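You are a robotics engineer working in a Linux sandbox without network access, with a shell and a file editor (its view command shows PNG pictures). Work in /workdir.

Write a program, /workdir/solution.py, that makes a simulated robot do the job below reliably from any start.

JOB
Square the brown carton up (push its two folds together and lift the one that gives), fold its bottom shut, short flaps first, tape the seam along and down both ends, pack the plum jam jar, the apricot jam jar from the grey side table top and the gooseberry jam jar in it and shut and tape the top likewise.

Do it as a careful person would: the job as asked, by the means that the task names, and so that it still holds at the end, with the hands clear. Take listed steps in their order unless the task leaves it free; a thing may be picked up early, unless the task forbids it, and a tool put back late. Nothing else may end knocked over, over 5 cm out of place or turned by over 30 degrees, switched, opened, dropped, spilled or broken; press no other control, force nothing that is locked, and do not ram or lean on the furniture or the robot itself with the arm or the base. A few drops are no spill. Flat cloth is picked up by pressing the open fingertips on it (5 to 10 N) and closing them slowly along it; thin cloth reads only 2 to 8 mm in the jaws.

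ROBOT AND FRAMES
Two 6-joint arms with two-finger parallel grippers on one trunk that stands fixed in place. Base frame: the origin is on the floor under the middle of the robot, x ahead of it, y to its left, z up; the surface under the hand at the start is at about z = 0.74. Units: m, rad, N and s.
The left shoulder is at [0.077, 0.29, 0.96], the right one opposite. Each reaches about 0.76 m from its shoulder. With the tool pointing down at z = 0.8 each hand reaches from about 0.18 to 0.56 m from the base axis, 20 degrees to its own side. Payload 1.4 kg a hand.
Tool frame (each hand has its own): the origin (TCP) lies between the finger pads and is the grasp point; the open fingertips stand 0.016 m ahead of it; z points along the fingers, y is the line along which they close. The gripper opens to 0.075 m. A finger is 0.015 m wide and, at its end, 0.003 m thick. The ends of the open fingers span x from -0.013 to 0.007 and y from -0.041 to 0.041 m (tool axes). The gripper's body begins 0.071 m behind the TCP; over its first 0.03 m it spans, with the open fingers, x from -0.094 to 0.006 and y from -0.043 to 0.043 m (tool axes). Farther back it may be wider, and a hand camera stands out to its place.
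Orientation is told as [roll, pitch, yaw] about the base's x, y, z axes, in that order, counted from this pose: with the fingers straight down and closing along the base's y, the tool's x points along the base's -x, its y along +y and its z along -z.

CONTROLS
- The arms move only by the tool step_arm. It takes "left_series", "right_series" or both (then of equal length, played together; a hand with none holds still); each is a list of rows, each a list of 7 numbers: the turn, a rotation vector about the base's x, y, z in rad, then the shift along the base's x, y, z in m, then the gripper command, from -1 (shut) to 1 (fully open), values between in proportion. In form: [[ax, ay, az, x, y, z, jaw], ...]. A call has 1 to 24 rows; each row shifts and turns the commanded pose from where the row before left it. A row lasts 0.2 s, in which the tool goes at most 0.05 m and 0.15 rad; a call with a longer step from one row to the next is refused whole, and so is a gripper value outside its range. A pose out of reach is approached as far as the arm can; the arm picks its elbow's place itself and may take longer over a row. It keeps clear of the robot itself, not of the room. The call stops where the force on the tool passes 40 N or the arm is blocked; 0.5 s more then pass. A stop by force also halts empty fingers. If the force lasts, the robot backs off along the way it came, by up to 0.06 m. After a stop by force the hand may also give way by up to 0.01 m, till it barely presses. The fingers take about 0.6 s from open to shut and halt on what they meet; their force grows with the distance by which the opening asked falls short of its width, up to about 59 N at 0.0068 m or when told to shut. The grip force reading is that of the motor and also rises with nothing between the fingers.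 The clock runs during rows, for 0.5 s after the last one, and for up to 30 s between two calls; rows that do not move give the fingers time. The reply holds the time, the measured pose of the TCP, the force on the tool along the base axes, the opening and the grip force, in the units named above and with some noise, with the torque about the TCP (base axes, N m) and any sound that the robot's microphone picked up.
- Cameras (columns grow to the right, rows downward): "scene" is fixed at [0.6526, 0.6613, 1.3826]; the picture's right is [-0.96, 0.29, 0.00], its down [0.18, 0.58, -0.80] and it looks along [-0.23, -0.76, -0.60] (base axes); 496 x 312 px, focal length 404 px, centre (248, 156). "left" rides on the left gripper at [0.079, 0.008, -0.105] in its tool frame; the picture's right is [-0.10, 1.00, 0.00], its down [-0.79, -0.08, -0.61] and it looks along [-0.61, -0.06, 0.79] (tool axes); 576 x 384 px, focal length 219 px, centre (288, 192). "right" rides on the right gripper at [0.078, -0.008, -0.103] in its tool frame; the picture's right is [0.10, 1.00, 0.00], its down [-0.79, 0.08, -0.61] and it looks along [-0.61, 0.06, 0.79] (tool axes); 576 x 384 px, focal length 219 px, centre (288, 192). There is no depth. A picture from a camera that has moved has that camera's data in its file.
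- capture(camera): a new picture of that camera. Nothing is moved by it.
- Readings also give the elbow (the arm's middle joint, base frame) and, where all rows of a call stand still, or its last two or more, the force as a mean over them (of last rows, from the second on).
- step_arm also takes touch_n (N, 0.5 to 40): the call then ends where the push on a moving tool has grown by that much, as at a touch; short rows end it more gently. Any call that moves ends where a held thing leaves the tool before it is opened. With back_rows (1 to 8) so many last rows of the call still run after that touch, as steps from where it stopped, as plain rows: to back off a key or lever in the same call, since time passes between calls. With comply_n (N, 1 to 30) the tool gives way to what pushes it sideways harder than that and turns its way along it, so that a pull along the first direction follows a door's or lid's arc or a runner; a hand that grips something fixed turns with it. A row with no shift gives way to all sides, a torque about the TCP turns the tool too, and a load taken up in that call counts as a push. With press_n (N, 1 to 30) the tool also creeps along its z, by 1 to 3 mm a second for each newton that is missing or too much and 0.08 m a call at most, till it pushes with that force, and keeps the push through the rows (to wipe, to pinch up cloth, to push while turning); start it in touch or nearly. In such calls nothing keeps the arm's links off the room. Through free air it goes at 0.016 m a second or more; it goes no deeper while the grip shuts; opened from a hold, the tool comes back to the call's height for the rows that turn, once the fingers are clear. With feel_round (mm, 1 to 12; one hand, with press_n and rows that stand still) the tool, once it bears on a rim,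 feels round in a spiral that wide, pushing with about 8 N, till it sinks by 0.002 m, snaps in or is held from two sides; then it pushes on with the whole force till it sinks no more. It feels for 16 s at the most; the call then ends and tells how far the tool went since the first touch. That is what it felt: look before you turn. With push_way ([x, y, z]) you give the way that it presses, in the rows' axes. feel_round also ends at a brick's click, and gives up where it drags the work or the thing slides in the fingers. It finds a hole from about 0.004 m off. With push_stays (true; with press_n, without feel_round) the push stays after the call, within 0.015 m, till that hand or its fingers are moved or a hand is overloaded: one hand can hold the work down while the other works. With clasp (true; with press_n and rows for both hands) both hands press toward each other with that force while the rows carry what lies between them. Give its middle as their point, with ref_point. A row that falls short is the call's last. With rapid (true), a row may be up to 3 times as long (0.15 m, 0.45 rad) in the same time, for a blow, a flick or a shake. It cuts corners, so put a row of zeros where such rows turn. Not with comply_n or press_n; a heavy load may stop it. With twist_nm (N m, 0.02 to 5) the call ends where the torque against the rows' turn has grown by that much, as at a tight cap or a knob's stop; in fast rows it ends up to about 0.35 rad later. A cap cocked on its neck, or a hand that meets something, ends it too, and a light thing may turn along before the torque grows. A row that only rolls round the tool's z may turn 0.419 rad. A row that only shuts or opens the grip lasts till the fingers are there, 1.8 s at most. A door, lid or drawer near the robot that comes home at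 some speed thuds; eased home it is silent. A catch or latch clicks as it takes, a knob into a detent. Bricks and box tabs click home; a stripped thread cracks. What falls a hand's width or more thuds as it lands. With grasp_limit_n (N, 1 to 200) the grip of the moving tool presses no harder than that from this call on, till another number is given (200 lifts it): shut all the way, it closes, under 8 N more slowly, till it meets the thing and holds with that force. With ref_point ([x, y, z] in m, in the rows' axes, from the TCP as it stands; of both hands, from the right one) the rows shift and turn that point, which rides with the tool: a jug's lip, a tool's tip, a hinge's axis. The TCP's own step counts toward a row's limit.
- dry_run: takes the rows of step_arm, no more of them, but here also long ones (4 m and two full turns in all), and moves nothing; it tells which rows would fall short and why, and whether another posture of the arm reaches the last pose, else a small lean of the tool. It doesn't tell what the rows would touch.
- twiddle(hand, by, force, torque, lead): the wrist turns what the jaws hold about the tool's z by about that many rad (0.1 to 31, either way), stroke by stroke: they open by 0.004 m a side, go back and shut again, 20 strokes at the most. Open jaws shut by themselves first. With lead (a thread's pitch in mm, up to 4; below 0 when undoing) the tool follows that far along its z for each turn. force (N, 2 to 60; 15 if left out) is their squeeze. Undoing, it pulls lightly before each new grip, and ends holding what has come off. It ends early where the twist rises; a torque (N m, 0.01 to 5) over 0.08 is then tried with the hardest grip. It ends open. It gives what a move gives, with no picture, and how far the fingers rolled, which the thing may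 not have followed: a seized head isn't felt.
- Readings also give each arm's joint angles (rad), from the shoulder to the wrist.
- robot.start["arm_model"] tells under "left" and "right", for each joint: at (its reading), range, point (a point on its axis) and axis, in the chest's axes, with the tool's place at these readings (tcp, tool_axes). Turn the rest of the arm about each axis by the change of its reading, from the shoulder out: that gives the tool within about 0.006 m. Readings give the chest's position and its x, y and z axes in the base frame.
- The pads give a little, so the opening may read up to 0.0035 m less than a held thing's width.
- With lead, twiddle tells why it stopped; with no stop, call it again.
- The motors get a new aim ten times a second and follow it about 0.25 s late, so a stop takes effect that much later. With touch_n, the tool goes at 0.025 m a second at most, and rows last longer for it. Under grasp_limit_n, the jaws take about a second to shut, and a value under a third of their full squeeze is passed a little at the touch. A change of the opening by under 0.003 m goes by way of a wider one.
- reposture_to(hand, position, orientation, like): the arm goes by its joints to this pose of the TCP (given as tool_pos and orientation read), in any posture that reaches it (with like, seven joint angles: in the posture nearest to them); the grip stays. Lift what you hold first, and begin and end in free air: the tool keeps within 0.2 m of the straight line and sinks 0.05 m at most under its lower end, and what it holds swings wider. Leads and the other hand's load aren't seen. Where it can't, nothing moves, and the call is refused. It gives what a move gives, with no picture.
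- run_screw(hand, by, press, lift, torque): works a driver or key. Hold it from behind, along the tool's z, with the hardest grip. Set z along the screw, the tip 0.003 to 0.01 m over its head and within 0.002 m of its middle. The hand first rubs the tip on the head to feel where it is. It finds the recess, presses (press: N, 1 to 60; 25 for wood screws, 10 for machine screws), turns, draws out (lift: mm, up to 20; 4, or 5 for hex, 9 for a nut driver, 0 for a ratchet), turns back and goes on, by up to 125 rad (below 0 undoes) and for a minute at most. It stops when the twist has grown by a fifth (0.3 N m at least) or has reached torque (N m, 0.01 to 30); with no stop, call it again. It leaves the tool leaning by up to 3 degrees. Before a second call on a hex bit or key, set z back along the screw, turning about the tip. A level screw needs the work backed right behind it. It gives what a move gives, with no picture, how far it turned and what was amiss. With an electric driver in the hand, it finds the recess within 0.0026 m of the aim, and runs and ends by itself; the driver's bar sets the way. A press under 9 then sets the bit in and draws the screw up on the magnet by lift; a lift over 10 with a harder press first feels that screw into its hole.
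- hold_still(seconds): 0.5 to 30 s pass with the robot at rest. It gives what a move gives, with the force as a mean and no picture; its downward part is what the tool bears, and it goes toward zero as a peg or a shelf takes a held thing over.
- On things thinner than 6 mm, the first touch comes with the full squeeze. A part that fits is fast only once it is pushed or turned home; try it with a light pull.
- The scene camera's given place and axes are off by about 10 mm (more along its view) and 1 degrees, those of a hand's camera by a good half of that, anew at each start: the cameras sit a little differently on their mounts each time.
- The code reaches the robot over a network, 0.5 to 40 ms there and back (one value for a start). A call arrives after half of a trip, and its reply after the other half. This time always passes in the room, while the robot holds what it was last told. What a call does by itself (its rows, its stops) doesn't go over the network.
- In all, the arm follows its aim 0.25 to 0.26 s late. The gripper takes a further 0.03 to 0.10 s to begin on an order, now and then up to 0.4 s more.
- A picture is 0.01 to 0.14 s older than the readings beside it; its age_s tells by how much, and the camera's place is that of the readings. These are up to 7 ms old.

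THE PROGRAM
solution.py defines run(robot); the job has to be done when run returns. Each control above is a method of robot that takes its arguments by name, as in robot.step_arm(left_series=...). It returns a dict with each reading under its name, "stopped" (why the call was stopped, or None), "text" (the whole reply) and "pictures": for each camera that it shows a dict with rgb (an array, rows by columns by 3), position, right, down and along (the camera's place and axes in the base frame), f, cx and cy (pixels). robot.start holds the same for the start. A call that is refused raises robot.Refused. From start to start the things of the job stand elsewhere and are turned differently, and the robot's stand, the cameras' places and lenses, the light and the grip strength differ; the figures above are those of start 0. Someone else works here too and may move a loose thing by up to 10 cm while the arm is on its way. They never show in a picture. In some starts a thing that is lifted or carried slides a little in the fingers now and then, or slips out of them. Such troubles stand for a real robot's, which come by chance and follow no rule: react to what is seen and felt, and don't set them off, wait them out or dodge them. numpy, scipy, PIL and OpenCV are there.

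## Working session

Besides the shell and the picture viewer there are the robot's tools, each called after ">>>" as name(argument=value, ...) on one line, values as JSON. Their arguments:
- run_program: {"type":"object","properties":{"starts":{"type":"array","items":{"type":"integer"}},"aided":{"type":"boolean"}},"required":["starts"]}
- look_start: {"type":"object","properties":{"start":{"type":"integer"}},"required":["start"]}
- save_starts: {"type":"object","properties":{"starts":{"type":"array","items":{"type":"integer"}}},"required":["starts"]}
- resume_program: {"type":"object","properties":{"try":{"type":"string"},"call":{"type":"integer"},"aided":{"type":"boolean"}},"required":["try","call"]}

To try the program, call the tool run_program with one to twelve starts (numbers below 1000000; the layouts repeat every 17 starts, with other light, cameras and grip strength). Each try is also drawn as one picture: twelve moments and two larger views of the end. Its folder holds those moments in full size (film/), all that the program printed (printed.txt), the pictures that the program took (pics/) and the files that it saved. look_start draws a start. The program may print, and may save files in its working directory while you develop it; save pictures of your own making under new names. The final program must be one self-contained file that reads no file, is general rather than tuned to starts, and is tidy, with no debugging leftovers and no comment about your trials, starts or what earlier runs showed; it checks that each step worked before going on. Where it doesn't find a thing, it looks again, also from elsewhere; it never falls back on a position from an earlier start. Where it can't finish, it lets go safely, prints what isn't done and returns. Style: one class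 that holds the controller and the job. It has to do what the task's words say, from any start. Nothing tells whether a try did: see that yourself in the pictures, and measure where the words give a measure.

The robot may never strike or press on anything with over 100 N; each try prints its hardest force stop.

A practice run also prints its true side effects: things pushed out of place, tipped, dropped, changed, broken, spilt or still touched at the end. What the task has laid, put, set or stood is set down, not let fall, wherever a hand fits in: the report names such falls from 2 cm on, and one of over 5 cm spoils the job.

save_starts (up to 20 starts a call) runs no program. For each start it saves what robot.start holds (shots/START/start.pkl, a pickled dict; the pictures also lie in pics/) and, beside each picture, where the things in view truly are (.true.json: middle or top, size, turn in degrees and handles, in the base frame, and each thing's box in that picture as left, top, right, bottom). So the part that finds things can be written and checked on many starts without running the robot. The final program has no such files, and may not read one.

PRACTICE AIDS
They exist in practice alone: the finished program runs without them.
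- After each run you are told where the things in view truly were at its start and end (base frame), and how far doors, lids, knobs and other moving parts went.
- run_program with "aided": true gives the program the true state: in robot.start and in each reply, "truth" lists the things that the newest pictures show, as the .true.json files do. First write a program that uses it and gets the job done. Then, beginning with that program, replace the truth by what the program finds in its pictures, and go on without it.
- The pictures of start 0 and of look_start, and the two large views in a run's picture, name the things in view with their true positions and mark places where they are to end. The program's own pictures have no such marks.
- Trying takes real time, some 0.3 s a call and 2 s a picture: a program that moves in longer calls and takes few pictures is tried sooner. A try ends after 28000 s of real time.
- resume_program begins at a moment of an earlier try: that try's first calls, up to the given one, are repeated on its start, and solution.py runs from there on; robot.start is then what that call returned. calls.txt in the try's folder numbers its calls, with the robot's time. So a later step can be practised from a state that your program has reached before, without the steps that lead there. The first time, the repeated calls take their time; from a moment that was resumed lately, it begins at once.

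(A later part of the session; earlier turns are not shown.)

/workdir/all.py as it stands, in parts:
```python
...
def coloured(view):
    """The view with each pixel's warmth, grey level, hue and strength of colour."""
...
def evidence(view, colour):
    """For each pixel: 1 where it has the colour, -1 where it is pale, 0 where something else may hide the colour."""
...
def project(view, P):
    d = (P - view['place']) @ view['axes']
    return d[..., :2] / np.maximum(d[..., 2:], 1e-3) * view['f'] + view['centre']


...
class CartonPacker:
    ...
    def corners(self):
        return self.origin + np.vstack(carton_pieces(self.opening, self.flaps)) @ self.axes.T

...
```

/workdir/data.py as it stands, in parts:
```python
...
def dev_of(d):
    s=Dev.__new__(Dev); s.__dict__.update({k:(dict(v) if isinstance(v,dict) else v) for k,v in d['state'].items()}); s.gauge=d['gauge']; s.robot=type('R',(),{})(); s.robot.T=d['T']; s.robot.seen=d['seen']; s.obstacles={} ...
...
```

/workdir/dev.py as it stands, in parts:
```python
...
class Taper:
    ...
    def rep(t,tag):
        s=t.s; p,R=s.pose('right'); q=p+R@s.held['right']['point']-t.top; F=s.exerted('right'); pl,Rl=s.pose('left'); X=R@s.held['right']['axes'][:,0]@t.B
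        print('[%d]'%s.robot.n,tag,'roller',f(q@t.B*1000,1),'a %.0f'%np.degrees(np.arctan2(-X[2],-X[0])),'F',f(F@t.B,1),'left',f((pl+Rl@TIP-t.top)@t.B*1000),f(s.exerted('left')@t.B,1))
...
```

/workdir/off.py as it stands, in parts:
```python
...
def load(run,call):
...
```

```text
truly, at the end (base frame, m): plum jam jar middle [0.585, -0.001, 0.771], turned 49.0 degrees; apricot jam jar middle [0.68, -0.081, 0.771], turned 148.0 degrees; gooseberry jam jar middle [0.745, -0.19, 0.771], turned -95.0 degrees
truly, parts that move: brown carton back bottom flap turns from 90 (shut) to 0 (open) degrees: 0 at the start, -6.3 to 0.3 on the way, 0.3 at the end; brown carton back wall turns from 90 (shut) to 0 (open) degrees: 178 at the start, 45.7 to 178 on the way, 94.5 at the end; brown carton right bottom flap turns from 90 (shut) to 0 (open) degrees: -0 at the start, -0 to 13.4 on the way, 1.2 at the end; brown carton front bottom flap turns from 90 (shut) to 0 (open) degrees: 0 at the start, -0.1 to 0.2 on the way, 0.1 at the end; brown carton back top flap turns from 90 (shut) to 0 (open) degrees: 0 at the start, 0 to 0.6 on the way, 0.6 at the end; brown carton left bottom flap turns from 90 (shut) to 0 (open) degrees: 0 at the start, 0 to 26.1 on the way, 11.1 at the end; brown carton left wall turns from 90 (shut) to 0 (open) degrees: 2 at the start, 2 to 134.3 on the way, 85.5 at the end; brown carton front top flap turns from 90 (shut) to 0 (open) degrees: 0 at the start, 0 to 1.4 on the way, 0.9 at the end
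FAIL Unfinished('the carton is not to be seen') work:2019 persist:1960 refind_carton:1104 seek:1101 call 323
calibrated:70 gun:89 placed:138 opened:192 squared:192 standing:215 
!239 a flap does not give @strokes<fold_short<shut_and_tape
 
!269 a flap does not give @strokes<fold_short<shut_and_tape
 
!299 a flap does not give @strokes<fold_short<shut_and_tape
 cpu 72

start 11: the program ran to its end; ended at 696 s after 381 calls; force stops 0; side effects: jam carton back bottom is still touched; jam carton front bottom is still touched; jam tape gun is still touched; picture: runs/074_start11/film.png
truly, at the start (base frame, m): plum jam jar middle [0.58, 0.004, 0.771], turned -61.0 degrees; brown carton inside top [0.428, -0.1, 0.813], turned -158.0 degrees; apricot jam jar middle [0.694, 0.144, 0.771], turned -174.0 degrees; gooseberry jam jar middle [0.541, 0.09, 0.771], turned -60.0 degrees; brown carton back bottom flap middle [0.282, -0.114, 0.751], turned to 0.0 degrees (shut 90.0, open 0.0); brown carton back wall middle [0.313, -0.192, 0.751], turned to 178.0 degrees (shut 90.0, open 0.0); brown carton right bottom flap middle [0.256, -0.128, 0.744], turned to -0.0 degrees (shut 90.0, open 0.0); brown carton front bottom flap middle [0.412, -0.062, 0.742], turned to 0.0 degrees (shut 90.0, open 0.0); brown carton back top flap middle [0.344, -0.269, 0.751], turned to 0.0 degrees (shut 90.0, open 0.0); brown carton left bottom flap middle [0.441, -0.054, 0.748], turned to 0.0 degrees (shut 90.0, open 0.0); brown carton left wall middle [0.471, -0.128, 0.748], turned to 2.0 degrees (shut 90.0, open 0.0); brown carton front top flap middle [0.474, -0.217, 0.742], turned to 0.0 degrees (shut 90.0, open 0.0); brown carton left top flap middle [0.501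, -0.202, 0.748], turned to 0.0 degrees (shut 90.0, open 0.0); red tape gun middle [0.257, -0.435, 0.769], turned -45.0 degrees; carton leaflet middle [0.67, -0.292, 0.873], turned -131.0 degrees
truly, at the end (base frame, m): brown carton middle [0.476, -0.051, 0.859], turned 143.0 degrees; plum jam jar middle [0.588, 0.202, 0.771], turned -7.0 degrees; brown carton inside top [0.433, -0.108, 0.901], turned 143.0 degrees; apricot jam jar middle [0.694, 0.144, 0.771], turned -174.0 degrees; gooseberry jam jar middle [0.394, -0.349, 0.771], turned -109.0 degrees; brown carton right bottom flap middle [0.376, -0.068, 0.901], turned to 93.1 degrees (shut 90.0, open 0.0); red tape gun middle [0.576, -0.231, 0.988], turned 139.0 degrees; brown carton right wall middle [0.349, -0.045, 0.859], turned to 87.3 degrees (shut 90.0, open 0.0); brown carton front bottom flap middle [0.454, -0.08, 0.907], turned to 90.4 degrees (shut 90.0, open 0.0); brown carton back bottom flap middle [0.406, -0.133, 0.907], turned to 90.4 degrees (shut 90.0, open 0.0); brown carton back wall middle [0.384, -0.162, 0.859], turned to 92.7 degrees (shut 90.0, open 0.0); brown carton left bottom flap middle [0.484, -0.145, 0.901], turned to 94.0 degrees (shut 90.0, open 0.0); brown carton right top flap middle [0.349, -0.045, 0.779], turned to -0.0 degrees (shut 90.0, open 0.0); brown carton front top flap middle [0.477, -0.05, 0.775], turned to -1.8 degrees (shut 90.0, open 0.0); carton leaflet middle [0.67, -0.292, 0.873], turned -131.0 degrees
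truly, parts that move: brown carton back bottom flap turns from 90 (shut) to 0 (open) degrees: 0 at the start, -2.1 to 90.4 on the way, 90.4 at the end; brown carton back wall turns from 90 (shut) to 0 (open) degrees: 178 at the start, 45 to 178 on the way, 92.7 at the end; brown carton right bottom flap turns from 90 (shut) to 0 (open) degrees: -0 at the start, -0 to 154.5 on the way, 93.1 at the end; brown carton front bottom flap turns from 90 (shut) to 0 (open) degrees: 0 at the start, -0.1 to 90.4 on the way, 90.4 at the end; brown carton back top flap turns from 90 (shut) to 0 (open) degrees: 0 at the start, 0 to 3.8 on the way, 3.2 at the end; brown carton left bottom flap turns from 90 (shut) to 0 (open) degrees: 0 at the start, 0 to 156.2 on the way, 94 at the end; brown carton left wall turns from 90 (shut) to 0 (open) degrees: 2 at the start, 2 to 135 on the way, 87.3 at the end; brown carton front top flap turns from 90 (shut) to 0 (open) degrees: 0 at the start, -2.4 to 0.7 on the way, -1.8 at the end
FAIL KeyError('axes') work:2019 persist:1961 <lambda>:2019 shut_and_tape:1996 tape_seam:1659 draw:1652 rep:155 call 376
calibrated:74 gun:94 placed:173 opened:225 squared:225 standing:246 short:278 overfolded:323 long:364 cpu 49

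start 12: the program ran to its end; ended at 752 s after 414 calls; force stops 0; side effects: jam carton back bottom is still touched; jam carton front bottom is still touched; jam tape gun is still touched; picture: runs/074_start12/film.png
truly, at the start (base frame, m): brown carton middle [0.334, -0.172, 0.742], turned -148.0 degrees; plum jam jar middle [0.463, 0.022, 0.771], turned -134.0 degrees; brown carton inside top [0.312, -0.137, 0.813], turned -148.0 degrees; apricot jam jar middle [0.606, -0.069, 0.771], turned 139.0 degrees; gooseberry jam jar middle [0.46, -0.079, 0.771], turned -151.0 degrees; brown carton back top flap middle [0.261, -0.318, 0.751], turned to 0.0 degrees (shut 90.0, open 0.0); brown carton back wall middle [0.216, -0.247, 0.751], turned to 178.0 degrees (shut 90.0, open 0.0); brown carton front top flap middle [0.379, -0.243, 0.742], turned to 0.0 degrees (shut 90.0, open 0.0); brown carton left top flap middle [0.402, -0.224, 0.748], turned to 0.0 degrees (shut 90.0, open 0.0); brown carton left wall middle [0.36, -0.156, 0.748], turned to 2.0 degrees (shut 90.0, open 0.0); brown carton left bottom flap middle [0.317, -0.089, 0.748], turned to 0.0 degrees (shut 90.0, open 0.0); carton leaflet middle [0.529, -0.408, 0.873], turned -134.0 degrees; brown carton front bottom flap middle [0.289, -0.102, 0.742], turned to 0.0 degrees (shut 90.0, open 0.0); brown carton back bottom flap middle [0.171, -0.176, 0.751], turned to 0.0 degrees (shut 90.0, open 0.0); red tape gun middle [0.127, -0.445, 0.769], turned -39.0 degrees
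truly, at the end (base frame, m): brown carton middle [0.465, -0.035, 0.859], turned 139.0 degrees; plum jam jar middle [0.586, 0.181, 0.771], turned -78.0 degrees; brown carton inside top [0.418, -0.089, 0.901], turned 139.0 degrees; apricot jam jar middle [0.668, 0.095, 0.771], turned 172.0 degrees; gooseberry jam jar middle [0.301, -0.415, 0.771], turned 154.0 degrees; brown carton right bottom flap middle [0.364, -0.045, 0.902], turned to 92.4 degrees (shut 90.0, open 0.0); red tape gun middle [0.561, -0.211, 0.992], turned 141.0 degrees; brown carton right wall middle [0.339, -0.02, 0.859], turned to 87.2 degrees (shut 90.0, open 0.0); brown carton front bottom flap middle [0.442, -0.062, 0.907], turned to 90.3 degrees (shut 90.0, open 0.0); brown carton back bottom flap middle [0.389, -0.112, 0.907], turned to 90.4 degrees (shut 90.0, open 0.0); brown carton back wall middle [0.366, -0.139, 0.859], turned to 92.8 degrees (shut 90.0, open 0.0); brown carton left bottom flap middle [0.466, -0.13, 0.903], turned to 90.5 degrees (shut 90.0, open 0.0); brown carton right top flap middle [0.339, -0.02, 0.779], turned to -0.0 degrees (shut 90.0, open 0.0); brown carton front top flap middle [0.465, -0.035, 0.775], turned to -0.6 degrees (shut 90.0, open 0.0); carton leaflet middle [0.529, -0.408, 0.873], turned -134.0 degrees
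truly, parts that move: brown carton back top flap turns from 90 (shut) to 0 (open) degrees: 0 at the start, 0 to 3.3 on the way, 2.4 at the end; brown carton back wall turns from 90 (shut) to 0 (open) degrees: 178 at the start, 45.6 to 178 on the way, 92.8 at the end; brown carton front top flap turns from 90 (shut) to 0 (open) degrees: 0 at the start, -1.3 to 0.5 on the way, -0.6 at the end; brown carton left top flap turns from 90 (shut) to 0 (open) degrees: 0 at the start, 0 to 0 on the way, 0 at the end; brown carton left wall turns from 90 (shut) to 0 (open) degrees: 2 at the start, 2 to 134.4 on the way, 87.2 at the end; brown carton left bottom flap turns from 90 (shut) to 0 (open) degrees: 0 at the start, 0 to 151 on the way, 90.5 at the end; brown carton front bottom flap turns from 90 (shut) to 0 (open) degrees: 0 at the start, -0.2 to 90.3 on the way, 90.3 at the end; brown carton back bottom flap turns from 90 (shut) to 0 (open) degrees: 0 at the start, -1.5 to 90.4 on the way, 90.4 at the end
FAIL KeyError('axes') work:2019 persist:1961 <lambda>:2019 shut_and_tape:1996 tape_seam:1659 draw:1652 rep:155 call 409
calibrated:77 gun:115 placed:207 opened:261 squared:261 standing:281 short:311 overfolded:356 long:394 cpu 53

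start 13: the program ran to its end; ended at 726 s after 389 calls; force stops 0; side effects: none; picture: runs/074_start13/film.png
truly, at the start (base frame, m): plum jam jar middle [0.52, -0.158, 0.771], turned 118.0 degrees; brown carton inside top [0.393, -0.25, 0.813], turned -153.0 degrees; apricot jam jar middle [0.651, -0.068, 0.771], turned 84.0 degrees; gooseberry jam jar middle [0.761, -0.177, 0.771], turned 13.0 degrees; brown carton back bottom flap middle [0.249, -0.275, 0.751], turned to 0.0 degrees (shut 90.0, open 0.0); brown carton back wall middle [0.286, -0.35, 0.751], turned to 178.0 degrees (shut 90.0, open 0.0); brown carton right bottom flap middle [0.224, -0.292, 0.744], turned to -0.0 degrees (shut 90.0, open 0.0); brown carton front bottom flap middle [0.374, -0.212, 0.742], turned to 0.0 degrees (shut 90.0, open 0.0); brown carton left bottom flap middle [0.403, -0.202, 0.748], turned to 0.0 degrees (shut 90.0, open 0.0); brown carton left wall middle [0.439, -0.274, 0.748], turned to 2.0 degrees (shut 90.0, open 0.0); brown carton back top flap middle [0.324, -0.425, 0.751], turned to 0.0 degrees (shut 90.0, open 0.0); brown carton front top flap middle [0.449, -0.362, 0.742], turned to 0.0 degrees (shut 90.0, open 0.0); brown carton left top flap middle [0.474, -0.345, 0.748], turned to 0.0 degrees (shut 90.0, open 0.0); red tape gun middle [0.221, -0.568, 0.769], turned -31.0 degrees; carton leaflet middle [0.597, -0.568, 0.873], turned -135.0 degrees
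truly, at the end (base frame, m): plum jam jar middle [0.604, 0.031, 0.771], turned 132.0 degrees; apricot jam jar middle [0.674, -0.041, 0.771], turned 103.0 degrees; gooseberry jam jar middle [0.761, -0.177, 0.771], turned 13.0 degrees
truly, parts that move: brown carton back bottom flap turns from 90 (shut) to 0 (open) degrees: 0 at the start, -1.4 to 10.6 on the way, -0.3 at the end; brown carton back wall turns from 90 (shut) to 0 (open) degrees: 178 at the start, 45.4 to 178 on the way, 92.8 at the end; brown carton right bottom flap turns from 90 (shut) to 0 (open) degrees: -0 at the start, -0 to 156.1 on the way, 93.8 at the end; brown carton front bottom flap turns from 90 (shut) to 0 (open) degrees: 0 at the start, -1.5 to 10.4 on the way, 1.4 at the end; brown carton left bottom flap turns from 90 (shut) to 0 (open) degrees: 0 at the start, 0 to 154 on the way, 92.9 at the end; brown carton left wall turns from 90 (shut) to 0 (open) degrees: 2 at the start, 2 to 134.6 on the way, 87.2 at the end; brown carton back top flap turns from 90 (shut) to 0 (open) degrees: 0 at the start, -0.5 to 0.9 on the way, 0.9 at the end; brown carton front top flap turns from 90 (shut) to 0 (open) degrees: 0 at the start, 0 to 1.9 on the way, 1.5 at the end
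FAIL Unfinished('a move was cut short: out of reach') work:2019 persist:1961 <lambda>:2019 shut_and_tape:1986 fold_short:1464 straddle:1412 travel:772 play:562 send:36 send:586 call 384
calibrated:68 gun:87 placed:138 opened:192 squared:192 standing:214 
!232 a flap does not give @strokes<fold_short<shut_and_tape
 short:274 overfolded:319 
!337 a flap does not give @strokes<fold_long<shut_and_tape
 
!361 the carton is not to be seen @seek<refind_carton
 cpu 98

start 16: the program ran to its end; ended at 174 s after 98 calls; force stops 0; side effects: none; picture: runs/074_start16/film.png
truly, at the start (base frame, m): brown carton middle [0.416, -0.263, 0.742], turned -141.0 degrees; plum jam jar middle [0.561, -0.167, 0.771], turned 132.0 degrees; brown carton inside top [0.39, -0.231, 0.813], turned -141.0 degrees; apricot jam jar middle [0.782, -0.21, 0.771], turned -147.0 degrees; gooseberry jam jar middle [0.557, -0.038, 0.771], turned 15.0 degrees; brown carton back top flap middle [0.359, -0.416, 0.751], turned to 0.0 degrees (shut 90.0, open 0.0); brown carton back wall middle [0.307, -0.351, 0.751], turned to 178.0 degrees (shut 90.0, open 0.0); brown carton back bottom flap middle [0.254, -0.285, 0.751], turned to 0.0 degrees (shut 90.0, open 0.0); brown carton front top flap middle [0.468, -0.329, 0.742], turned to 0.0 degrees (shut 90.0, open 0.0); brown carton right bottom flap middle [0.233, -0.307, 0.744], turned to -0.0 degrees (shut 90.0, open 0.0); brown carton left top flap middle [0.489, -0.307, 0.748], turned to 0.0 degrees (shut 90.0, open 0.0); brown carton left wall middle [0.44, -0.245, 0.748], turned to 2.0 degrees (shut 90.0, open 0.0); carton leaflet middle [0.563, -0.512, 0.873], turned -131.0 degrees; brown carton front bottom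 flap middle [0.364, -0.198, 0.742], turned to 0.0 degrees (shut 90.0, open 0.0); brown carton left bottom flap middle [0.39, -0.182, 0.748], turned to 0.0 degrees (shut 90.0, open 0.0); red tape gun middle [0.32, -0.722, 0.769], turned -40.0 degrees
truly, at the end (base frame, m): brown carton middle [0.416, -0.263, 0.742], turned -141.0 degrees; plum jam jar middle [0.561, -0.167, 0.771], turned 132.0 degrees; brown carton inside top [0.39, -0.231, 0.813], turned -141.0 degrees; apricot jam jar middle [0.782, -0.21, 0.771], turned -147.0 degrees; gooseberry jam jar middle [0.557, -0.038, 0.771], turned 15.0 degrees; carton leaflet middle [0.563, -0.512, 0.873], turned -131.0 degrees; brown carton back top flap middle [0.359, -0.416, 0.751], turned to 0.0 degrees (shut 90.0, open 0.0); red tape gun middle [0.32, -0.722, 0.769], turned -40.0 degrees; brown carton back wall middle [0.307, -0.351, 0.751], turned to 178.0 degrees (shut 90.0, open 0.0); brown carton front top flap middle [0.468, -0.329, 0.742], turned to 0.0 degrees (shut 90.0, open 0.0); brown carton left top flap middle [0.489, -0.307, 0.748], turned to 0.0 degrees (shut 90.0, open 0.0); brown carton back bottom flap middle [0.254, -0.285, 0.751], turned to 0.0 degrees (shut 90.0, open 0.0); brown carton left wall middle [0.44, -0.245, 0.748], turned to 2.0 degrees (shut 90.0, open 0.0); dish cloth middle [0.628, 0.388, 0.915], its own corners [[0.589, 0.394, 0.901], [0.59, 0.32, 0.903], [0.731, 0.344, 0.901], [0.598, 0.514, 0.901]], 39% lying open; brown carton front bottom flap middle [0.364, -0.198, 0.742], turned to 0.0 degrees (shut 90.0, open 0.0); brown carton left bottom flap middle [0.39, -0.182, 0.748], turned to 0.0 degrees (shut 90.0, open 0.0)
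truly, parts that move: brown carton back top flap turns from 90 (shut) to 0 (open) degrees: 0 at the start, 0 to 0 on the way, 0 at the end; brown carton back wall turns from 90 (shut) to 0 (open) degrees: 178 at the start, 178 to 178 on the way, 178 at the end; brown carton back bottom flap turns from 90 (shut) to 0 (open) degrees: 0 at the start, 0 to 0 on the way, 0 at the end; brown carton front top flap turns from 90 (shut) to 0 (open) degrees: 0 at the start, 0 to 0 on the way, 0 at the end; brown carton right bottom flap turns from 90 (shut) to 0 (open) degrees: -0 at the start, -0 to -0 on the way, -0 at the end; brown carton left top flap turns from 90 (shut) to 0 (open) degrees: 0 at the start, 0 to 0 on the way, 0 at the end; brown carton left wall turns from 90 (shut) to 0 (open) degrees: 2 at the start, 2 to 2 on the way, 2 at the end; brown carton front bottom flap turns from 90 (shut) to 0 (open) degrees: 0 at the start, 0 to 0 on the way, 0 at the end
FAIL Unfinished('the gun is out of reach') work:2013 persist:1961 ready_gun:1590 drag:921 call 93
calibrated:68 
!71 the gun is out of reach @drag<ready_gun
 
!82 the gun is out of reach @drag<ready_gun
 cpu 31
```

```bash
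cd /workdir; sed -i "s/X=R@s.held\['right'\]\['axes'\]\[:,0\]@t.B/X=R@GUN_IN_TOOL[:,0]@t.B/" dev.py; sed -n 9,108p src/e_flaps.py; sed -n '/CK standing/,/CK short/p' runs/074_start10/log.txt | cut -c1-230 | head -60
```

```text
    def upper_flaps(self):
        """The short flaps and the long flaps that are uppermost, each by the hand that folds it."""
        end, way = 'top' if self.axes[2, 1] > 0 else 'bottom', self.seam()[1]
        short = sorted(('left', 'right'), key=lambda wall: self.panel(wall)[1][:, 2] @ way)
        long = sorted(('front', 'back'), key=lambda wall: self.panel(wall)[1][:, 2] @ np.cross(way, UP))
        return [{hand: (wall, end) for hand, wall in zip(HANDS, walls)} for walls in (short, long)]

    def flap_axes(self, name, angle):
        return self.axes @ carton_panels(self.opening, {name: angle})[name][1]

    def plan_stroke(self, hand, name, angles, aside, leans, cost, flaps, other=None, radius=0.057, widths=PADS_APART):
        """Poses at which the outer pad holds a flap at each angle. The candidates (rows) lean ahead and sideways."""
        along, _, inward = self.panel(name[0])[1].T
        origin, axes = carton_panels(self.opening, {name: angles})[name][:2]
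        _, out, inner = np.moveaxis(self.axes @ axes, -1, 0)
        ahead, sideways, flip = (np.broadcast_to(a, (len(cost), len(angles)))[..., None] for a in leans)
        R = frame(np.tan(ahead) * inward + np.tan(sideways) * along - UP, y=flip * (inward * np.cos(ahead) + UP * np.sin(ahead)))
        lead = CARD / 2 + 0.008 * np.abs(np.sum(R[..., 0] * inner, -1)) + 0.003 * np.maximum(-np.sum(flip * R[..., 1] * inner, -1), 0)
        p = self.at(*origin) + radius * out + aside - lead[..., None] * inner - spin(R, TIP - flip * Y * np.reshape(widths, (-1, 1)) / 2)
        i = self.choose(f'the {" ".join(name)} flap', hand, p, R, cost, PADS_APART, 0.006, tips=False, other=other,
                        flaps=flaps, ignore=['arm'] if other is None else [])
        print('stroke',hand,name,f(np.r_[ahead[i,-1],sideways[i,-1],flip[i,-1]],1))
        return list(zip(p[i], R[i]))

    def straddle(self, plans):
        """Bring the fingers down wide on both sides of upright flaps, and narrow them for the stroke."""
        for hand, ((p, R), *_) in plans.items():
            self.travel(hand, p + 0.035 * UP, R, jaw=jaw_for(0.056))
        self.confirm_carton(hand)
        self.go(**{h: plan[:1] for h, plan in plans.items()}, step=0.007)
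        if max((self.pose(h)[0] - self.aimed(h)[0]) @ UP for h in plans) > 0.008:
            raise Unfinished('a finger came down on the edge of a flap')
        self.settle(*plans)
        self.stay(3, jaws={h: jaw_for(PADS_APART) for h in plans})

    def strokes(self, names, angles, plans, force, steps):
        """Push flaps through planned steps. The hands wait for each other, and their sideways pushes cancel."""
        def needed(angle):
            return force * np.interp(angle, np.radians([-5, 0, 6, 20]), [0, 0.2, 0.6, 1])

        def reached(hand, k):
            return angles[hand][k] - self.lag(hand) @ self.flap_axes(names[hand], angles[hand][k])[:, 2] / 0.057

        for k in steps:
            for attempt in range(5):
                pushes = {}
                for h in names:
                    was = reached(h, k - (attempt == 0))
                    push = self.exerted(h) @ self.flap_axes(names[h], was)[:, 2] + needed(angles[h][k]) - needed(was)
                    pushes[h] = np.clip(push, 0.6 * needed(angles[h][k]), 1.5 * force) * self.flap_axes(names[h], angles[h][k])[:, 2]
                if len(names) == 2:
                    h = max(names, key=lambda h: angles[h][k])
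                    out, limit = self.flap_axes(names[h], angles[h][k])[:, 1], 0.45 * np.linalg.norm(pushes[h])
                    pushes[h] = pushes[h] + out * np.clip(-sum(pushes.values())[:2] @ out[:2] / (out[:2] @ out[:2] + 0.1), -limit, limit)
                    levers = {h: self.aimed(h)[0] + self.aimed(h)[1] @ TIP - self.middle() for h in names}
                    twist = sum(np.cross(levers[h], pushes[h])[2] for h in names)
                    apart = sum(abs(levers[h] @ self.panel(names[h][0])[1][:, 2]) for h in names)
                    for h in names:
                        limit = 0.3 * np.linalg.norm(pushes[h])
                        pushes[h] = pushes[h] + np.cross(UP, self.panel(names[h][0])[1][:, 2]) * np.clip(twist / apart, -limit, limit)
                self.go(**{h: plans[h][k:k + 1] for h in names}, step=0.004, pushes=pushes)
                print('   ',k,*['%s %d>%d'%(h[0],np.degrees(angles[h][k]),np.degrees(reached(h,k)))+f(self.exerted(h)@self.flap_axes(names[h],reached(h,k)),1) for h in names],file=LOG)
                if all(reached(h, k) > angles[h][k] - 0.08 for h in names):
                    break
            else:
                raise Unfinished('a flap does not give')
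            self.flaps.update({names[h]: SPRINGBACK * angles[h][k] for h in names})

    def fold_short(self):
        """Fold both short flaps at once. They spring half way back."""
        names = self.upper_flaps()[0]
        angles = np.radians([-5, 0, 6, 13, 20, 28, 37, 47, 58, 70, 80, 90, 99])
        flaps, plans, other = {name: np.maximum(angles, 0) for name in names.values()}, {}, None
        for hand in ('right', 'left'):
            ahead, sideways, flip = grid(np.arange(0.2, 1.05, 0.1) if hand == 'left' else [0.0], np.arange(-0.9, 0.91, 0.1), (-1, 1))
            aside = np.clip(0.05 * (self.opening - np.pi / 2), -0.01, 0.01) * self.panel(names[hand][0])[1][:, 0]
            plans[hand] = self.plan_stroke(hand, names[hand], angles, aside, (ahead[:, None], sideways[:, None], flip[:, None]),
                                           np.abs(ahead - 0.6) + 0.5 * np.abs(sideways), flaps, other)
            other = np.array([self.posture(hand, *pose) for pose in plans[hand]])
        self.straddle(plans)
        self.strokes(names, {h: angles for h in HANDS}, plans, 4.5, range(1, len(angles)))
        self.go(**{h: plans[h][11:6:-1] + [(plans[h][7][0] + 0.015 * UP, plans[h][7][1])] for h in HANDS}, step=0.008,
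                pushes={h: np.zeros(3) for h in HANDS})

    def overfold(self, name):
        """Pinch a half folded short flap against its wall, so far that it springs back to shut."""
        along, _, inward = self.panel(name[0])[1].T
        angles = np.radians([40, 55, 70, 85, 100, 115, 130, 140, 155])
        radii = vec(0.065, 0.06, 0.06, 0.06, 0.06, 0.058, 0.055, 0.052, 0.05)
        reach, heights = radii * np.sin(angles), radii * np.cos(angles) + 0.003
        widths = np.minimum(0.075, reach + CARD + vec(1, 1, 1, 1, 1, 0.01, 0.004, 0, 0))
        sideways, flip, ease = grid(np.arange(-0.3, 0.31, 0.1), (-1, 1), np.arange(0, 0.5, 0.1))
        R = frame(np.tan(sideways)[:, None] * along - UP, y=flip[:, None] * inward)[:, None]
        tips = (self.panel(name)[0] + (reach + CARD / 2)[:, None] * inward + heights[:, None] * UP
                + 0.035 * np.sign(R[..., 0] @ along)[..., None] * along)
        outward = unit(np.cross(tips - shoulder('right'), UP)) * (ease[:, None] * np.maximum(heights, 0) / heights[0])[..., None]
        R = turn(outward) @ R
        p = tips - spin(R, TIP + (flip[:, None] * widths / 2)[..., None] * Y)
        i = self.choose(f'the {" ".join(name)} flap', 'right', p, R, np.abs(sideways) + 0.7 * ease, 0.075, ignore=['carton'])
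        path = list(zip(p[i], R[i])); print('pinch',sideways[i],flip[i],ease[i])
CK standing call 215 t 390 cpu 38
stroke right ('left', 'bottom') (0.0,-0.4,1.0)
stroke left ('right', 'bottom') (0.6,0.3,-1.0)
     confirm the carton left 41952 0.03
    1 l 0>0(-0.1,0.1,0.3) r 0>2(1.0,3.7,0.8)
    2 l 6>7(0.1,-0.2,2.2) r 6>7(0.9,3.0,1.6)
    3 l 13>11(0.2,-1.3,3.8) r 13>11(0.8,2.3,2.3)
    4 l 20>14(0.2,-0.4,4.0) r 20>16(0.5,1.6,3.6)
    4 l 20>14(0.1,0.6,4.6) r 20>18(1.0,2.9,3.8)
    4 l 20>15(0.2,-0.1,4.7) r 20>18(1.0,3.0,3.9)
    4 l 20>15(0.2,-0.3,4.9) r 20>18(1.0,3.0,3.9)
    4 l 20>15(0.2,-0.4,4.8) r 20>18(1.0,3.0,3.9)
    5 l 28>20(0.2,-0.8,6.4) r 28>21(0.5,2.0,4.7)
    5 l 28>21(0.2,-1.7,7.9) r 28>24(0.5,2.3,4.9)
    5 l 28>21(0.2,-2.0,8.3) r 28>25(0.6,2.4,4.9)
    5 l 28>21(0.2,-2.0,8.3) r 28>25(0.7,2.6,4.8)
    5 l 28>21(0.2,-2.2,8.5) r 28>25(0.7,2.6,4.7)
Trying again: a flap does not give.
!239 a flap does not give @strokes<fold_short<shut_and_tape
     lb:21 lw:88 rb:13 | F (-2,-1,3) 128.0 90 
     fit 0.965
[250]      carton True moved (-45,40,0) y (0.00,0.00,-1.00) open 81.3 lb:6 bb:4 rb:10
     truth 12 res 1.2 moved (-3,-1,1) (0.0,0.1,-0.7) open 86.1 lb:9
stroke right ('left', 'bottom') (0.0,-0.3,1.0)
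stroke left ('right', 'bottom') (0.6,0.2,-1.0)
     confirm the carton left 36162 0.03
    1 l 0>2(0.1,0.1,0.2) r 0>1(0.6,2.6,0.2)
    2 l 6>9(0.1,-0.3,1.7) r 6>8(0.7,2.6,0.9)
    3 l 13>12(0.2,-0.1,2.6) r 13>13(1.1,3.1,1.6)
    4 l 20>16(0.4,0.3,2.5) r 20>18(1.0,2.2,2.4)
    5 l 28>21(0.2,0.1,5.0) r 28>21(0.7,1.9,3.2)
    5 l 28>22(0.4,-1.1,5.5) r 28>22(0.9,1.9,3.6)
    5 l 28>23(0.5,-1.4,6.1) r 28>23(1.1,2.2,3.9)
    5 l 28>23(0.6,-1.8,6.6) r 28>24(1.1,2.3,3.8)
    5 l 28>23(0.6,-2.1,7.2) r 28>24(1.1,2.3,3.8)
Trying again: a flap does not give.
!269 a flap does not give @strokes<fold_short<shut_and_tape
     lb:25 lw:86 rb:11 | F (-3,-1,4) 131.0 90 
     fit 0.956
[280]      carton True moved (-33,26,0) y (0.00,0.00,-1.00) open 87.5 lb:11 bb:2 rb:3
     truth 12 res 1.1 moved (1,-4,1) (0.0,0.0,-0.3) open 86.1 lb:11
stroke right ('left', 'bottom') (0.0,-0.3,1.0)
stroke left ('right', 'bottom') (0.6,0.3,-1.0)
     confirm the carton left 41055 0.02
    1 l 0>2(-0.1,-0.3,0.8) r 0>5(0.7,2.6,0.1)
    2 l 6>7(-0.1,-0.5,2.0) r 6>10(0.4,1.6,0.6)
    3 l 13>11(-0.1,-0.2,2.4) r 13>14(0.6,1.6,1.3)
    4 l 20>17(-0.1,0.2,2.6) r 20>19(0.5,1.9,2.4)
    5 l 28>21(-0.1,-0.1,4.8) r 28>22(0.5,1.5,2.9)
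    5 l 28>23(0.2,-1.2,5.7) r 28>23(0.8,2.2,2.9)
    5 l 28>23(0.2,-1.6,6.1) r 28>23(0.8,2.2,2.8)
    5 l 28>23(0.2,-1.7,6.4) r 28>24(1.0,2.9,2.5)
    5 l 28>23(0.3,-2.0,6.9) r 28>24(1.0,2.8,2.4)
Trying again: a flap does not give.
!299 a flap does not give @strokes<fold_short<shut_and_tape
     lb:26 lw:86 rb:11 | F (5,-1,2) 131.0 90 
   [305] heard: thud
     fit 0.806
     class (1,-1,0) 1.38 0.826 0
     class (-1,1,0) 1.68 0.844 0
```

```bash
cd /workdir; for n in 2 4 5 ; do echo "=== $n"; sed -n '/CK standing/,/CK short/p' runs/074_start$n/log.txt | cut -c1-150 | awk '/^    [0-9]+ l/{k=$1; if(k!=last && prev!="" && (last==3||last>4))print prev; prev=$0; last=k; next} {if(prev!="")print prev; prev=""; last=""; print}' | grep -v "Trying\|confirm\|fit " | head -34; done; grep -B3 "CK standing" runs/074_start{2,4,5}/log.txt | cut -c1-170
```

```text
=== 2
CK standing call 293 t 529 cpu 47
stroke right ('left', 'bottom') (0.0,-0.3,1.0)
stroke left ('right', 'bottom') (0.6,-0.2,1.0)
    3 l 13>11(-0.1,-0.8,3.9) r 13>11(0.3,0.9,2.8)
    5 l 28>30(0.0,0.0,4.0) r 28>25(0.1,0.0,5.0)
    6 l 37>38(0.1,1.2,4.7) r 37>37(0.8,1.5,4.4)
    7 l 47>47(0.1,0.2,5.9) r 47>45(0.4,0.4,4.4)
    8 l 58>63(-0.1,-0.2,5.0) r 58>56(0.3,0.6,4.4)
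    9 l 70>76(-0.1,0.5,4.3) r 70>69(0.3,0.4,4.2)
    10 l 80>79(0.1,2.1,6.6) r 80>76(-0.2,0.2,4.8)
    11 l 90>83(0.8,3.8,12.2) r 90>90(-0.1,0.9,2.0)
!319 a flap does not give @strokes<fold_short<shut_and_tape
     bb:-4 lb:91 lw:87 rb:81 | F (2,-1,4) 133.0 90 
[330]      carton True moved (-7,5,0) y (0.00,0.00,-1.00) open 86.1 lb:47 bb:-4 rb:46
     truth 12 res 1.1 moved (-4,-1,1) (0.0,0.0,-0.8) open 86.9 lb:52 bb:-4 rb:46
stroke right ('left', 'bottom') (0.0,-0.3,1.0)
stroke left ('right', 'bottom') (0.6,0.2,-1.0)
    3 l 13>19(0.3,-0.7,2.0) r 13>25(0.2,0.6,0.0)
    5 l 28>35(0.2,-0.3,1.0) r 28>45(0.2,0.3,-0.6)
    6 l 37>43(0.0,-0.2,0.9) r 37>52(0.4,0.3,-0.4)
    7 l 47>51(0.1,-0.1,1.9) r 47>58(0.4,0.6,0.0)
    8 l 58>59(0.0,0.0,2.8) r 58>66(0.1,-0.1,0.9)
    9 l 70>71(-0.1,0.4,3.6) r 70>74(-0.2,0.1,1.8)
    10 l 80>81(-0.1,0.9,4.4) r 80>80(-0.6,0.0,2.8)
    11 l 90>85(-1.2,2.9,10.1) r 90>92(-0.1,0.3,2.0)
    12 l 99>89(-1.9,4.9,11.9) r 99>101(0.0,0.4,1.5)
!358 a flap does not give @strokes<fold_short<shut_and_tape
     bb:-4 ft:3 lb:102 lw:87 rb:87 | F (-2,-1,-1) 132.0 90 
[369]      carton True moved (-1,1,0) y (0.00,0.00,-1.00) open 87.5 lb:58 bb:-2 rb:50
     truth 11 res 1.1 moved (-2,-1,1) (0.0,0.0,-0.7) open 87.4 lb:61 bb:-4 rb:50
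stroke right ('left', 'bottom') (0.0,-0.3,1.0)
stroke left ('right', 'bottom') (0.6,0.3,-1.0)
    3 l 13>20(0.3,-0.6,1.8) r 13>25(0.5,1.4,-0.4)
    5 l 28>34(0.3,-0.4,1.3) r 28>44(0.4,0.7,-0.8)
=== 4
CK standing call 213 t 402 cpu 37
stroke right ('left', 'bottom') (0.0,-0.3,1.0)
stroke left ('right', 'bottom') (0.6,0.2,-1.0)
    3 l 13>15(-0.1,0.1,2.7) r 13>10(0.2,-0.1,2.8)
    5 l 28>30(0.2,-0.2,4.5) r 28>24(0.4,0.4,5.1)
    6 l 37>39(0.1,0.4,4.1) r 37>36(0.1,0.1,5.6)
    7 l 47>47(0.3,0.7,3.0) r 47>47(0.0,0.1,5.8)
    8 l 58>56(0.2,1.0,3.3) r 58>60(0.3,0.9,5.3)
    9 l 70>67(0.0,0.8,4.8) r 70>71(-0.2,0.7,5.5)
    10 l 80>81(-0.1,-0.3,4.1) r 80>83(0.4,1.4,4.0)
    11 l 90>84(-0.9,1.6,9.5) r 90>92(0.1,1.2,1.6)
!236 a flap does not give @strokes<fold_short<shut_and_tape
     lb:94 lw:88 rb:82 | F (1,-1,2) 136.0 90 
[247]      carton True moved (-5,1,0) y (0.00,0.00,-1.00) open 85.8 lb:36 bb:3 rb:46
     truth 12 res 1.2 moved (-2,1,1) (-0.1,0.1,-0.2) open 87.4 lb:55 rb:46
stroke right ('left', 'bottom') (0.0,-0.3,1.0)
stroke left ('right', 'bottom') (0.6,0.2,-1.0)
    3 l 13>20(0.1,-0.3,1.0) r 13>24(0.2,0.7,0.1)
    5 l 28>33(-0.2,0.1,-0.3) r 28>43(0.0,0.0,0.1)
    6 l 37>42(-0.1,0.0,-0.6) r 37>50(-0.1,-0.3,0.5)
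    7 l 47>49(-0.2,-0.2,0.5) r 47>57(-0.1,-0.3,0.6)
    8 l 58>60(-0.3,-0.1,1.7) r 58>64(-0.4,-0.5,1.7)
    9 l 70>71(-0.3,0.1,2.3) r 70>76(-0.4,-0.2,1.6)
    10 l 80>81(-0.5,0.5,2.8) r 80>82(-0.7,-0.1,2.4)
    11 l 90>87(-1.2,2.8,9.7) r 90>91(-1.0,0.1,2.9)
    12 l 99>89(-2.2,5.2,12.5) r 99>101(-0.6,0.5,2.2)
!274 a flap does not give @strokes<fold_short<shut_and_tape
     fb:2 ft:4 lb:103 lw:88 rb:87 | F (-1,-1,-3) 135.0 90 
[285]      carton True moved (1,4,0) y (0.00,0.00,-1.00) open 89.1 lb:52 bb:2
     truth 12 res 1.1 moved (1,-5,1) (0.1,0.0,-0.4) open 87.5 lb:61 rb:50
stroke right ('left', 'bottom') (0.0,-0.3,1.0)
stroke left ('right', 'bottom') (0.6,0.3,-1.0)
    3 l 13>22(0.1,-0.2,0.4) r 13>23(-0.3,-0.5,0.6)
    5 l 28>34(-0.1,0.1,-1.3) r 28>43(-0.2,-0.1,0.2)
=== 5
CK standing call 266 t 452 cpu 40
stroke right ('right', 'bottom') (0.0,-0.4,1.0)
stroke left ('left', 'bottom') (0.6,0.2,-1.0)
    3 l 13>11(0.1,0.0,2.8) r 13>11(0.3,0.3,2.3)
    5 l 28>28(0.6,1.6,3.8) r 28>25(0.8,0.0,5.7)
    6 l 37>36(0.5,1.9,3.7) r 37>38(1.0,0.8,5.6)
    7 l 47>46(0.3,1.8,3.7) r 47>49(0.8,0.6,5.2)
    8 l 58>58(0.2,1.1,3.4) r 58>58(0.2,-0.2,5.7)
    9 l 70>70(-0.1,1.6,4.1) r 70>70(0.1,0.2,5.9)
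    10 l 80>82(-0.4,1.9,4.8) r 80>80(-0.3,0.7,5.8)
    11 l 90>86(-1.5,3.0,9.2) r 90>97(-0.4,1.3,1.5)
    12 l 99>90(-2.5,5.1,10.7) r 99>101(-0.6,1.0,1.8)
!292 a flap does not give @strokes<fold_short<shut_and_tape
     bt:3 lb:86 lw:87 rb:105 | F (-6,-1,3) -51.0 90 
[303]      carton True moved (-1,6,0) y (0.00,0.00,-1.00) open 82.0 lb:6 bb:-7 rb:51
     truth 12 res 1.1 moved (3,-8,1) (0.0,0.0,-1.0) open 87.4 lb:49 rb:62
stroke right ('right', 'bottom') (0.0,-0.4,1.0)
stroke left ('left', 'bottom') (0.6,0.1,-1.0)
    3 l 13>19(0.2,0.9,-1.4) r 13>24(-0.1,0.1,0.5)
    5 l 28>34(0.1,0.3,-1.8) r 28>42(0.2,0.7,-0.3)
    6 l 37>43(0.1,-0.1,-1.2) r 37>52(0.1,0.3,-0.3)
    7 l 47>51(0.1,-0.4,-1.7) r 47>58(0.0,-0.1,0.4)
    8 l 58>61(-0.2,-0.2,0.3) r 58>67(-0.3,0.1,1.0)
    9 l 70>73(-0.2,-0.4,1.1) r 70>76(-0.5,0.2,1.5)
    10 l 80>76(-0.9,1.5,4.2) r 80>84(-1.0,0.2,2.4)
    11 l 90>82(-1.9,1.8,8.7) r 90>93(-0.8,0.5,2.0)
!328 a flap does not give @strokes<fold_short<shut_and_tape
     bt:2 lb:77 lw:87 rb:96 | F (-10,-1,-2) -51.0 90 
[339]      carton True moved (-7,-5,0) y (0.00,0.00,-1.00) open 78.6 fb:2 lb:48 bb:-6 rb:49
     truth 12 res 1.1 moved (12,-5,1) (0.0,-0.1,-3.5) open 87.5 lb:49 rb:62
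stroke right ('right', 'bottom') (0.0,-0.4,1.0)
stroke left ('left', 'bottom') (0.6,0.1,-1.0)
    3 l 13>19(0.2,0.3,-0.2) r 13>24(-0.1,-0.2,0.6)
    5 l 28>33(0.2,0.2,-0.9) r 28>42(-0.3,-0.7,0.9)
runs/074_start2/log.txt-     fit 0.968
runs/074_start2/log.txt-[292]      carton True moved (5,0,0) y (0.00,0.00,-1.00) open 88.0 fb:1 bb:-5 rb:3
runs/074_start2/log.txt-     truth 12 res 1.0 moved (-3,1,1) (0.0,0.0,-1.2) open 89.1 bb:-4
runs/074_start2/log.txt:CK standing call 293 t 529 cpu 47
--
runs/074_start4/log.txt-     fit 0.963
runs/074_start4/log.txt-[212]      carton True moved (2,-3,0) y (0.00,0.00,-1.00) open 88.0 fb:-4 bb:-3
runs/074_start4/log.txt-     truth 12 res 1.0 moved (-3,0,1) (0.0,0.0,-0.1) open 88.8 
runs/074_start4/log.txt:CK standing call 213 t 402 cpu 37
--
runs/074_start5/log.txt-     fit 0.959
runs/074_start5/log.txt-[265]      carton True moved (-6,6,0) y (0.00,0.00,-1.00) open 82.0 lb:-20
runs/074_start5/log.txt-     truth 12 res 1.1 moved (3,-5,1) (0.0,0.0,1.1) open 86.3 
runs/074_start5/log.txt:CK standing call 266 t 452 cpu 40
```

```bash
cd /workdir; cat data.py vw.py lv.py; python3 lv.py 074_start10 trouble; python3 lv.py 074_start10 straddle; python3 lv.py 074_start5 seek;  python3 lv.py 074_start5 confirm; python3 lv.py 074_start0 confirm
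```

```text
from off import *
import io,contextlib
QUIET[0]=True; P=builtins.print
def full(v):
    colour=cv2.GaussianBlur(v['rgb'].astype(np.float32),(0,0),0.5); return {**v,'warm':colour[...,0]-colour[...,2],'grey':colour.mean(2)}
def records(run):
    """views of a run, all placed with the final calibration"""
    R=[]
    for fn in sorted(glob.glob('/workdir/runs/%s/view_*.pkl'%run)):
        d=pickle.load(open(fn,'rb')); d['call']=int(fn[-8:-4]); d['run']=run; R.append(d)
    last=R[-1]
    for d in R:
        d['raw']=d['view']; d['gauge0']=d['gauge']; d['gauge']=last['gauge']
        if d['view']['name']!='scene': d['view']=CartonPacker.placed(type('S',(),{'mount':last['state']['mount']})(),d['view'],last['state']['errors'][d['view']['name']])
    return R
def dev_of(d):
    s=Dev.__new__(Dev); s.__dict__.update({k:(dict(v) if isinstance(v,dict) else v) for k,v in d['state'].items()}); s.gauge=d['gauge']; s.robot=type('R',(),{})(); s.robot.T=d['T']; s.robot.seen=d['seen']; s.obstacles={}; s.random=np.random.default_rng(0); return s
def carton_groups(run):
    G=[]
    for d in records(run):
        if 'refind_carton' in d['stack']:
            if G and G[-1][-1]['view']['name']!='scene' and d['call']-G[-1][-1]['call']<6 and len(G[-1])<3: G[-1].append(d)
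            else: G.append([d])
    out=[]
    for g in G:
        t=dev_of(g[-1]); t.robot.seen=sorted(set(sum([d['seen'] for d in g],[]))); t.truth_carton(); out.append((g,t))
    return out
RUNS=['072_start%d'%n for n in (0,3,4,6,2,10)]
def white(v):
    c=cv2.GaussianBlur(v['rgb'].astype(np.float32),(0,0),0.6)+4; L=np.log(c); a,b=L[...,0]-L[...,1],L[...,1]-L[...,2]
    m=(c[...,1]>90)&(c.max(2)<250)&(np.abs(a)<0.15)&(np.abs(b)<0.3)
    return a-np.median(a[m]),b-np.median(b[m]),c.max(2),(np.median(a[m]),np.median(b[m]),np.median(c.max(2)[m]))
def mask_of(v,pieces):
    m=np.zeros(v['rgb'].shape[:2],np.uint8)
    for P in pieces:
        if ((P-v['place'])@v['axes'])[:,2].min()>0.03: cv2.fillConvexPoly(m,cv2.convexHull(np.round((project(v,P)-.5)*16).astype(np.int32)),1,8,4)
    return m
def cyl(c,r,z0,z1): return np.array([c+r*heading(a)+z*UP for a in np.arange(12)*np.pi/6 for z in (z0,z1)])
import sys,pickle,glob,cv2,numpy as np
run=glob.glob('/workdir/runs/%s*'%sys.argv[1])[0]; out=[]
for c in sys.argv[2:]:
    d=pickle.load(open('%s/view_%04d.pkl'%(run,int(c)),'rb')); fn='/tmp/%s_%s.png'%(c,d['view']['name']); cv2.imwrite(fn,d['view']['rgb'][...,::-1]); out.append(fn)
print(' '.join(out))
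import sys,pickle,glob
run=sys.argv[1]; pat=sys.argv[2] if len(sys.argv)>2 else ''
o=[]
for fn in sorted(glob.glob('/workdir/runs/%s*/view_*.pkl'%run)):
    d=pickle.load(open(fn,'rb')); st=' '.join(d['stack'])
    if pat in st: o.append('%d%s'%(int(fn[-8:-4]),'' if len(sys.argv)>3 else d['view']['name'][0]))
print(' '.join(o))
240s 270s 300s
220l 254l 284l
58r 73r 88r 172l 175r 189l 192r 242l 245r 262l 265r 300l 303r 336l 339r 364l 367r 387l 390r 408l 411r 414l 417r 430l 433r 460l 463r 480l 483r 499l 502r 505r
79r 162r 180r 196r 206l 251l 270l 307l 343l 422r 438l 511r
78r 126r 142r 152l 197l 218r 238l 275l 347l 423r 439l 513r
```

```bash
cd /workdir; cat > ov.py <<'E'
from data import *
def draw(v,s,col,im):
    for pc in s.corners().reshape(-1,8,3):
        px=project(v,pc)
        if np.abs(px).max()<3000: cv2.polylines(im,[cv2.convexHull(np.int32(px*2*16))],True,col,1,cv2.LINE_AA,4)
def ov(run,calls,cols=2,ev=False):
    ims=[]
    for c in calls:
        d=pickle.load(open('runs/%s/view_%04d.pkl'%(run,c),'rb')); v=coloured(d['view']); s=dev_of(d); im=v['rgb'].copy()
        if ev: im[evidence(v,'card')<-0.5]//=2
        im=cv2.resize(im,None,fx=2,fy=2); 
        if v['name']!='scene': draw(v,s,(0,255,255),im)
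        ims.append(cv2.resize(im,(768,512),interpolation=cv2.INTER_AREA))
    while len(ims)%cols: ims.append(ims[0]*0)
    cv2.imwrite('v/m.png',np.vstack([np.hstack(ims[i:i+cols]) for i in range(0,len(ims),cols)])[...,::-1])
if __name__=='__main__': ov(sys.argv[1],[int(a) for a in sys.argv[2:] if a!='e'],ev='e' in sys.argv)
E
python3 ov.py 074_start5 262 265 422 511; grep -A3 -B6 "^!422" runs/074_start5/log.txt | cut -c1-170
```

```text
[417]      gun True (0.97,0.94) err(1,2,0) 2.0 tilt 0
CK overfolded call 418 t 696 cpu 56
stroke left ('back', 'bottom') (0.0,0.8,-1.0)
stroke right ('front', 'bottom') (0.9,0.2,1.0)
     confirm the carton right 39533 0.28
Trying again: the carton is not where it was.
!422 the carton is not where it was @confirm<confirm_carton<straddle<fold_long<shut_and_tape
     lb:93 lw:87 rb:92 | F (-7,-1,21) -54.0 90 
     fit 0.952
[433]      carton True moved (28,10,0) y (0.00,0.00,-1.00) open 85.8 fb:-3 lb:32 bb:9 rb:82
--
FAIL Slipped('the carton is not where it was') work:2019 persist:1961 <lambda>:2019 shut_and_tape:1993 fold_long:1528 straddle:1413 confirm_carton:1125 confirm:1122 call 
calibrated:70 gun:89 placed:193 opened:246 squared:246 standing:266 
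!292 a flap does not give @strokes<fold_short<shut_and_tape
 
!328 a flap does not give @strokes<fold_short<shut_and_tape
 short:368 overfolded:418 
!422 the carton is not where it was @confirm<confirm_carton<straddle<fold_long<shut_and_tape
 short:464 overfolded:506 cpu 69
```

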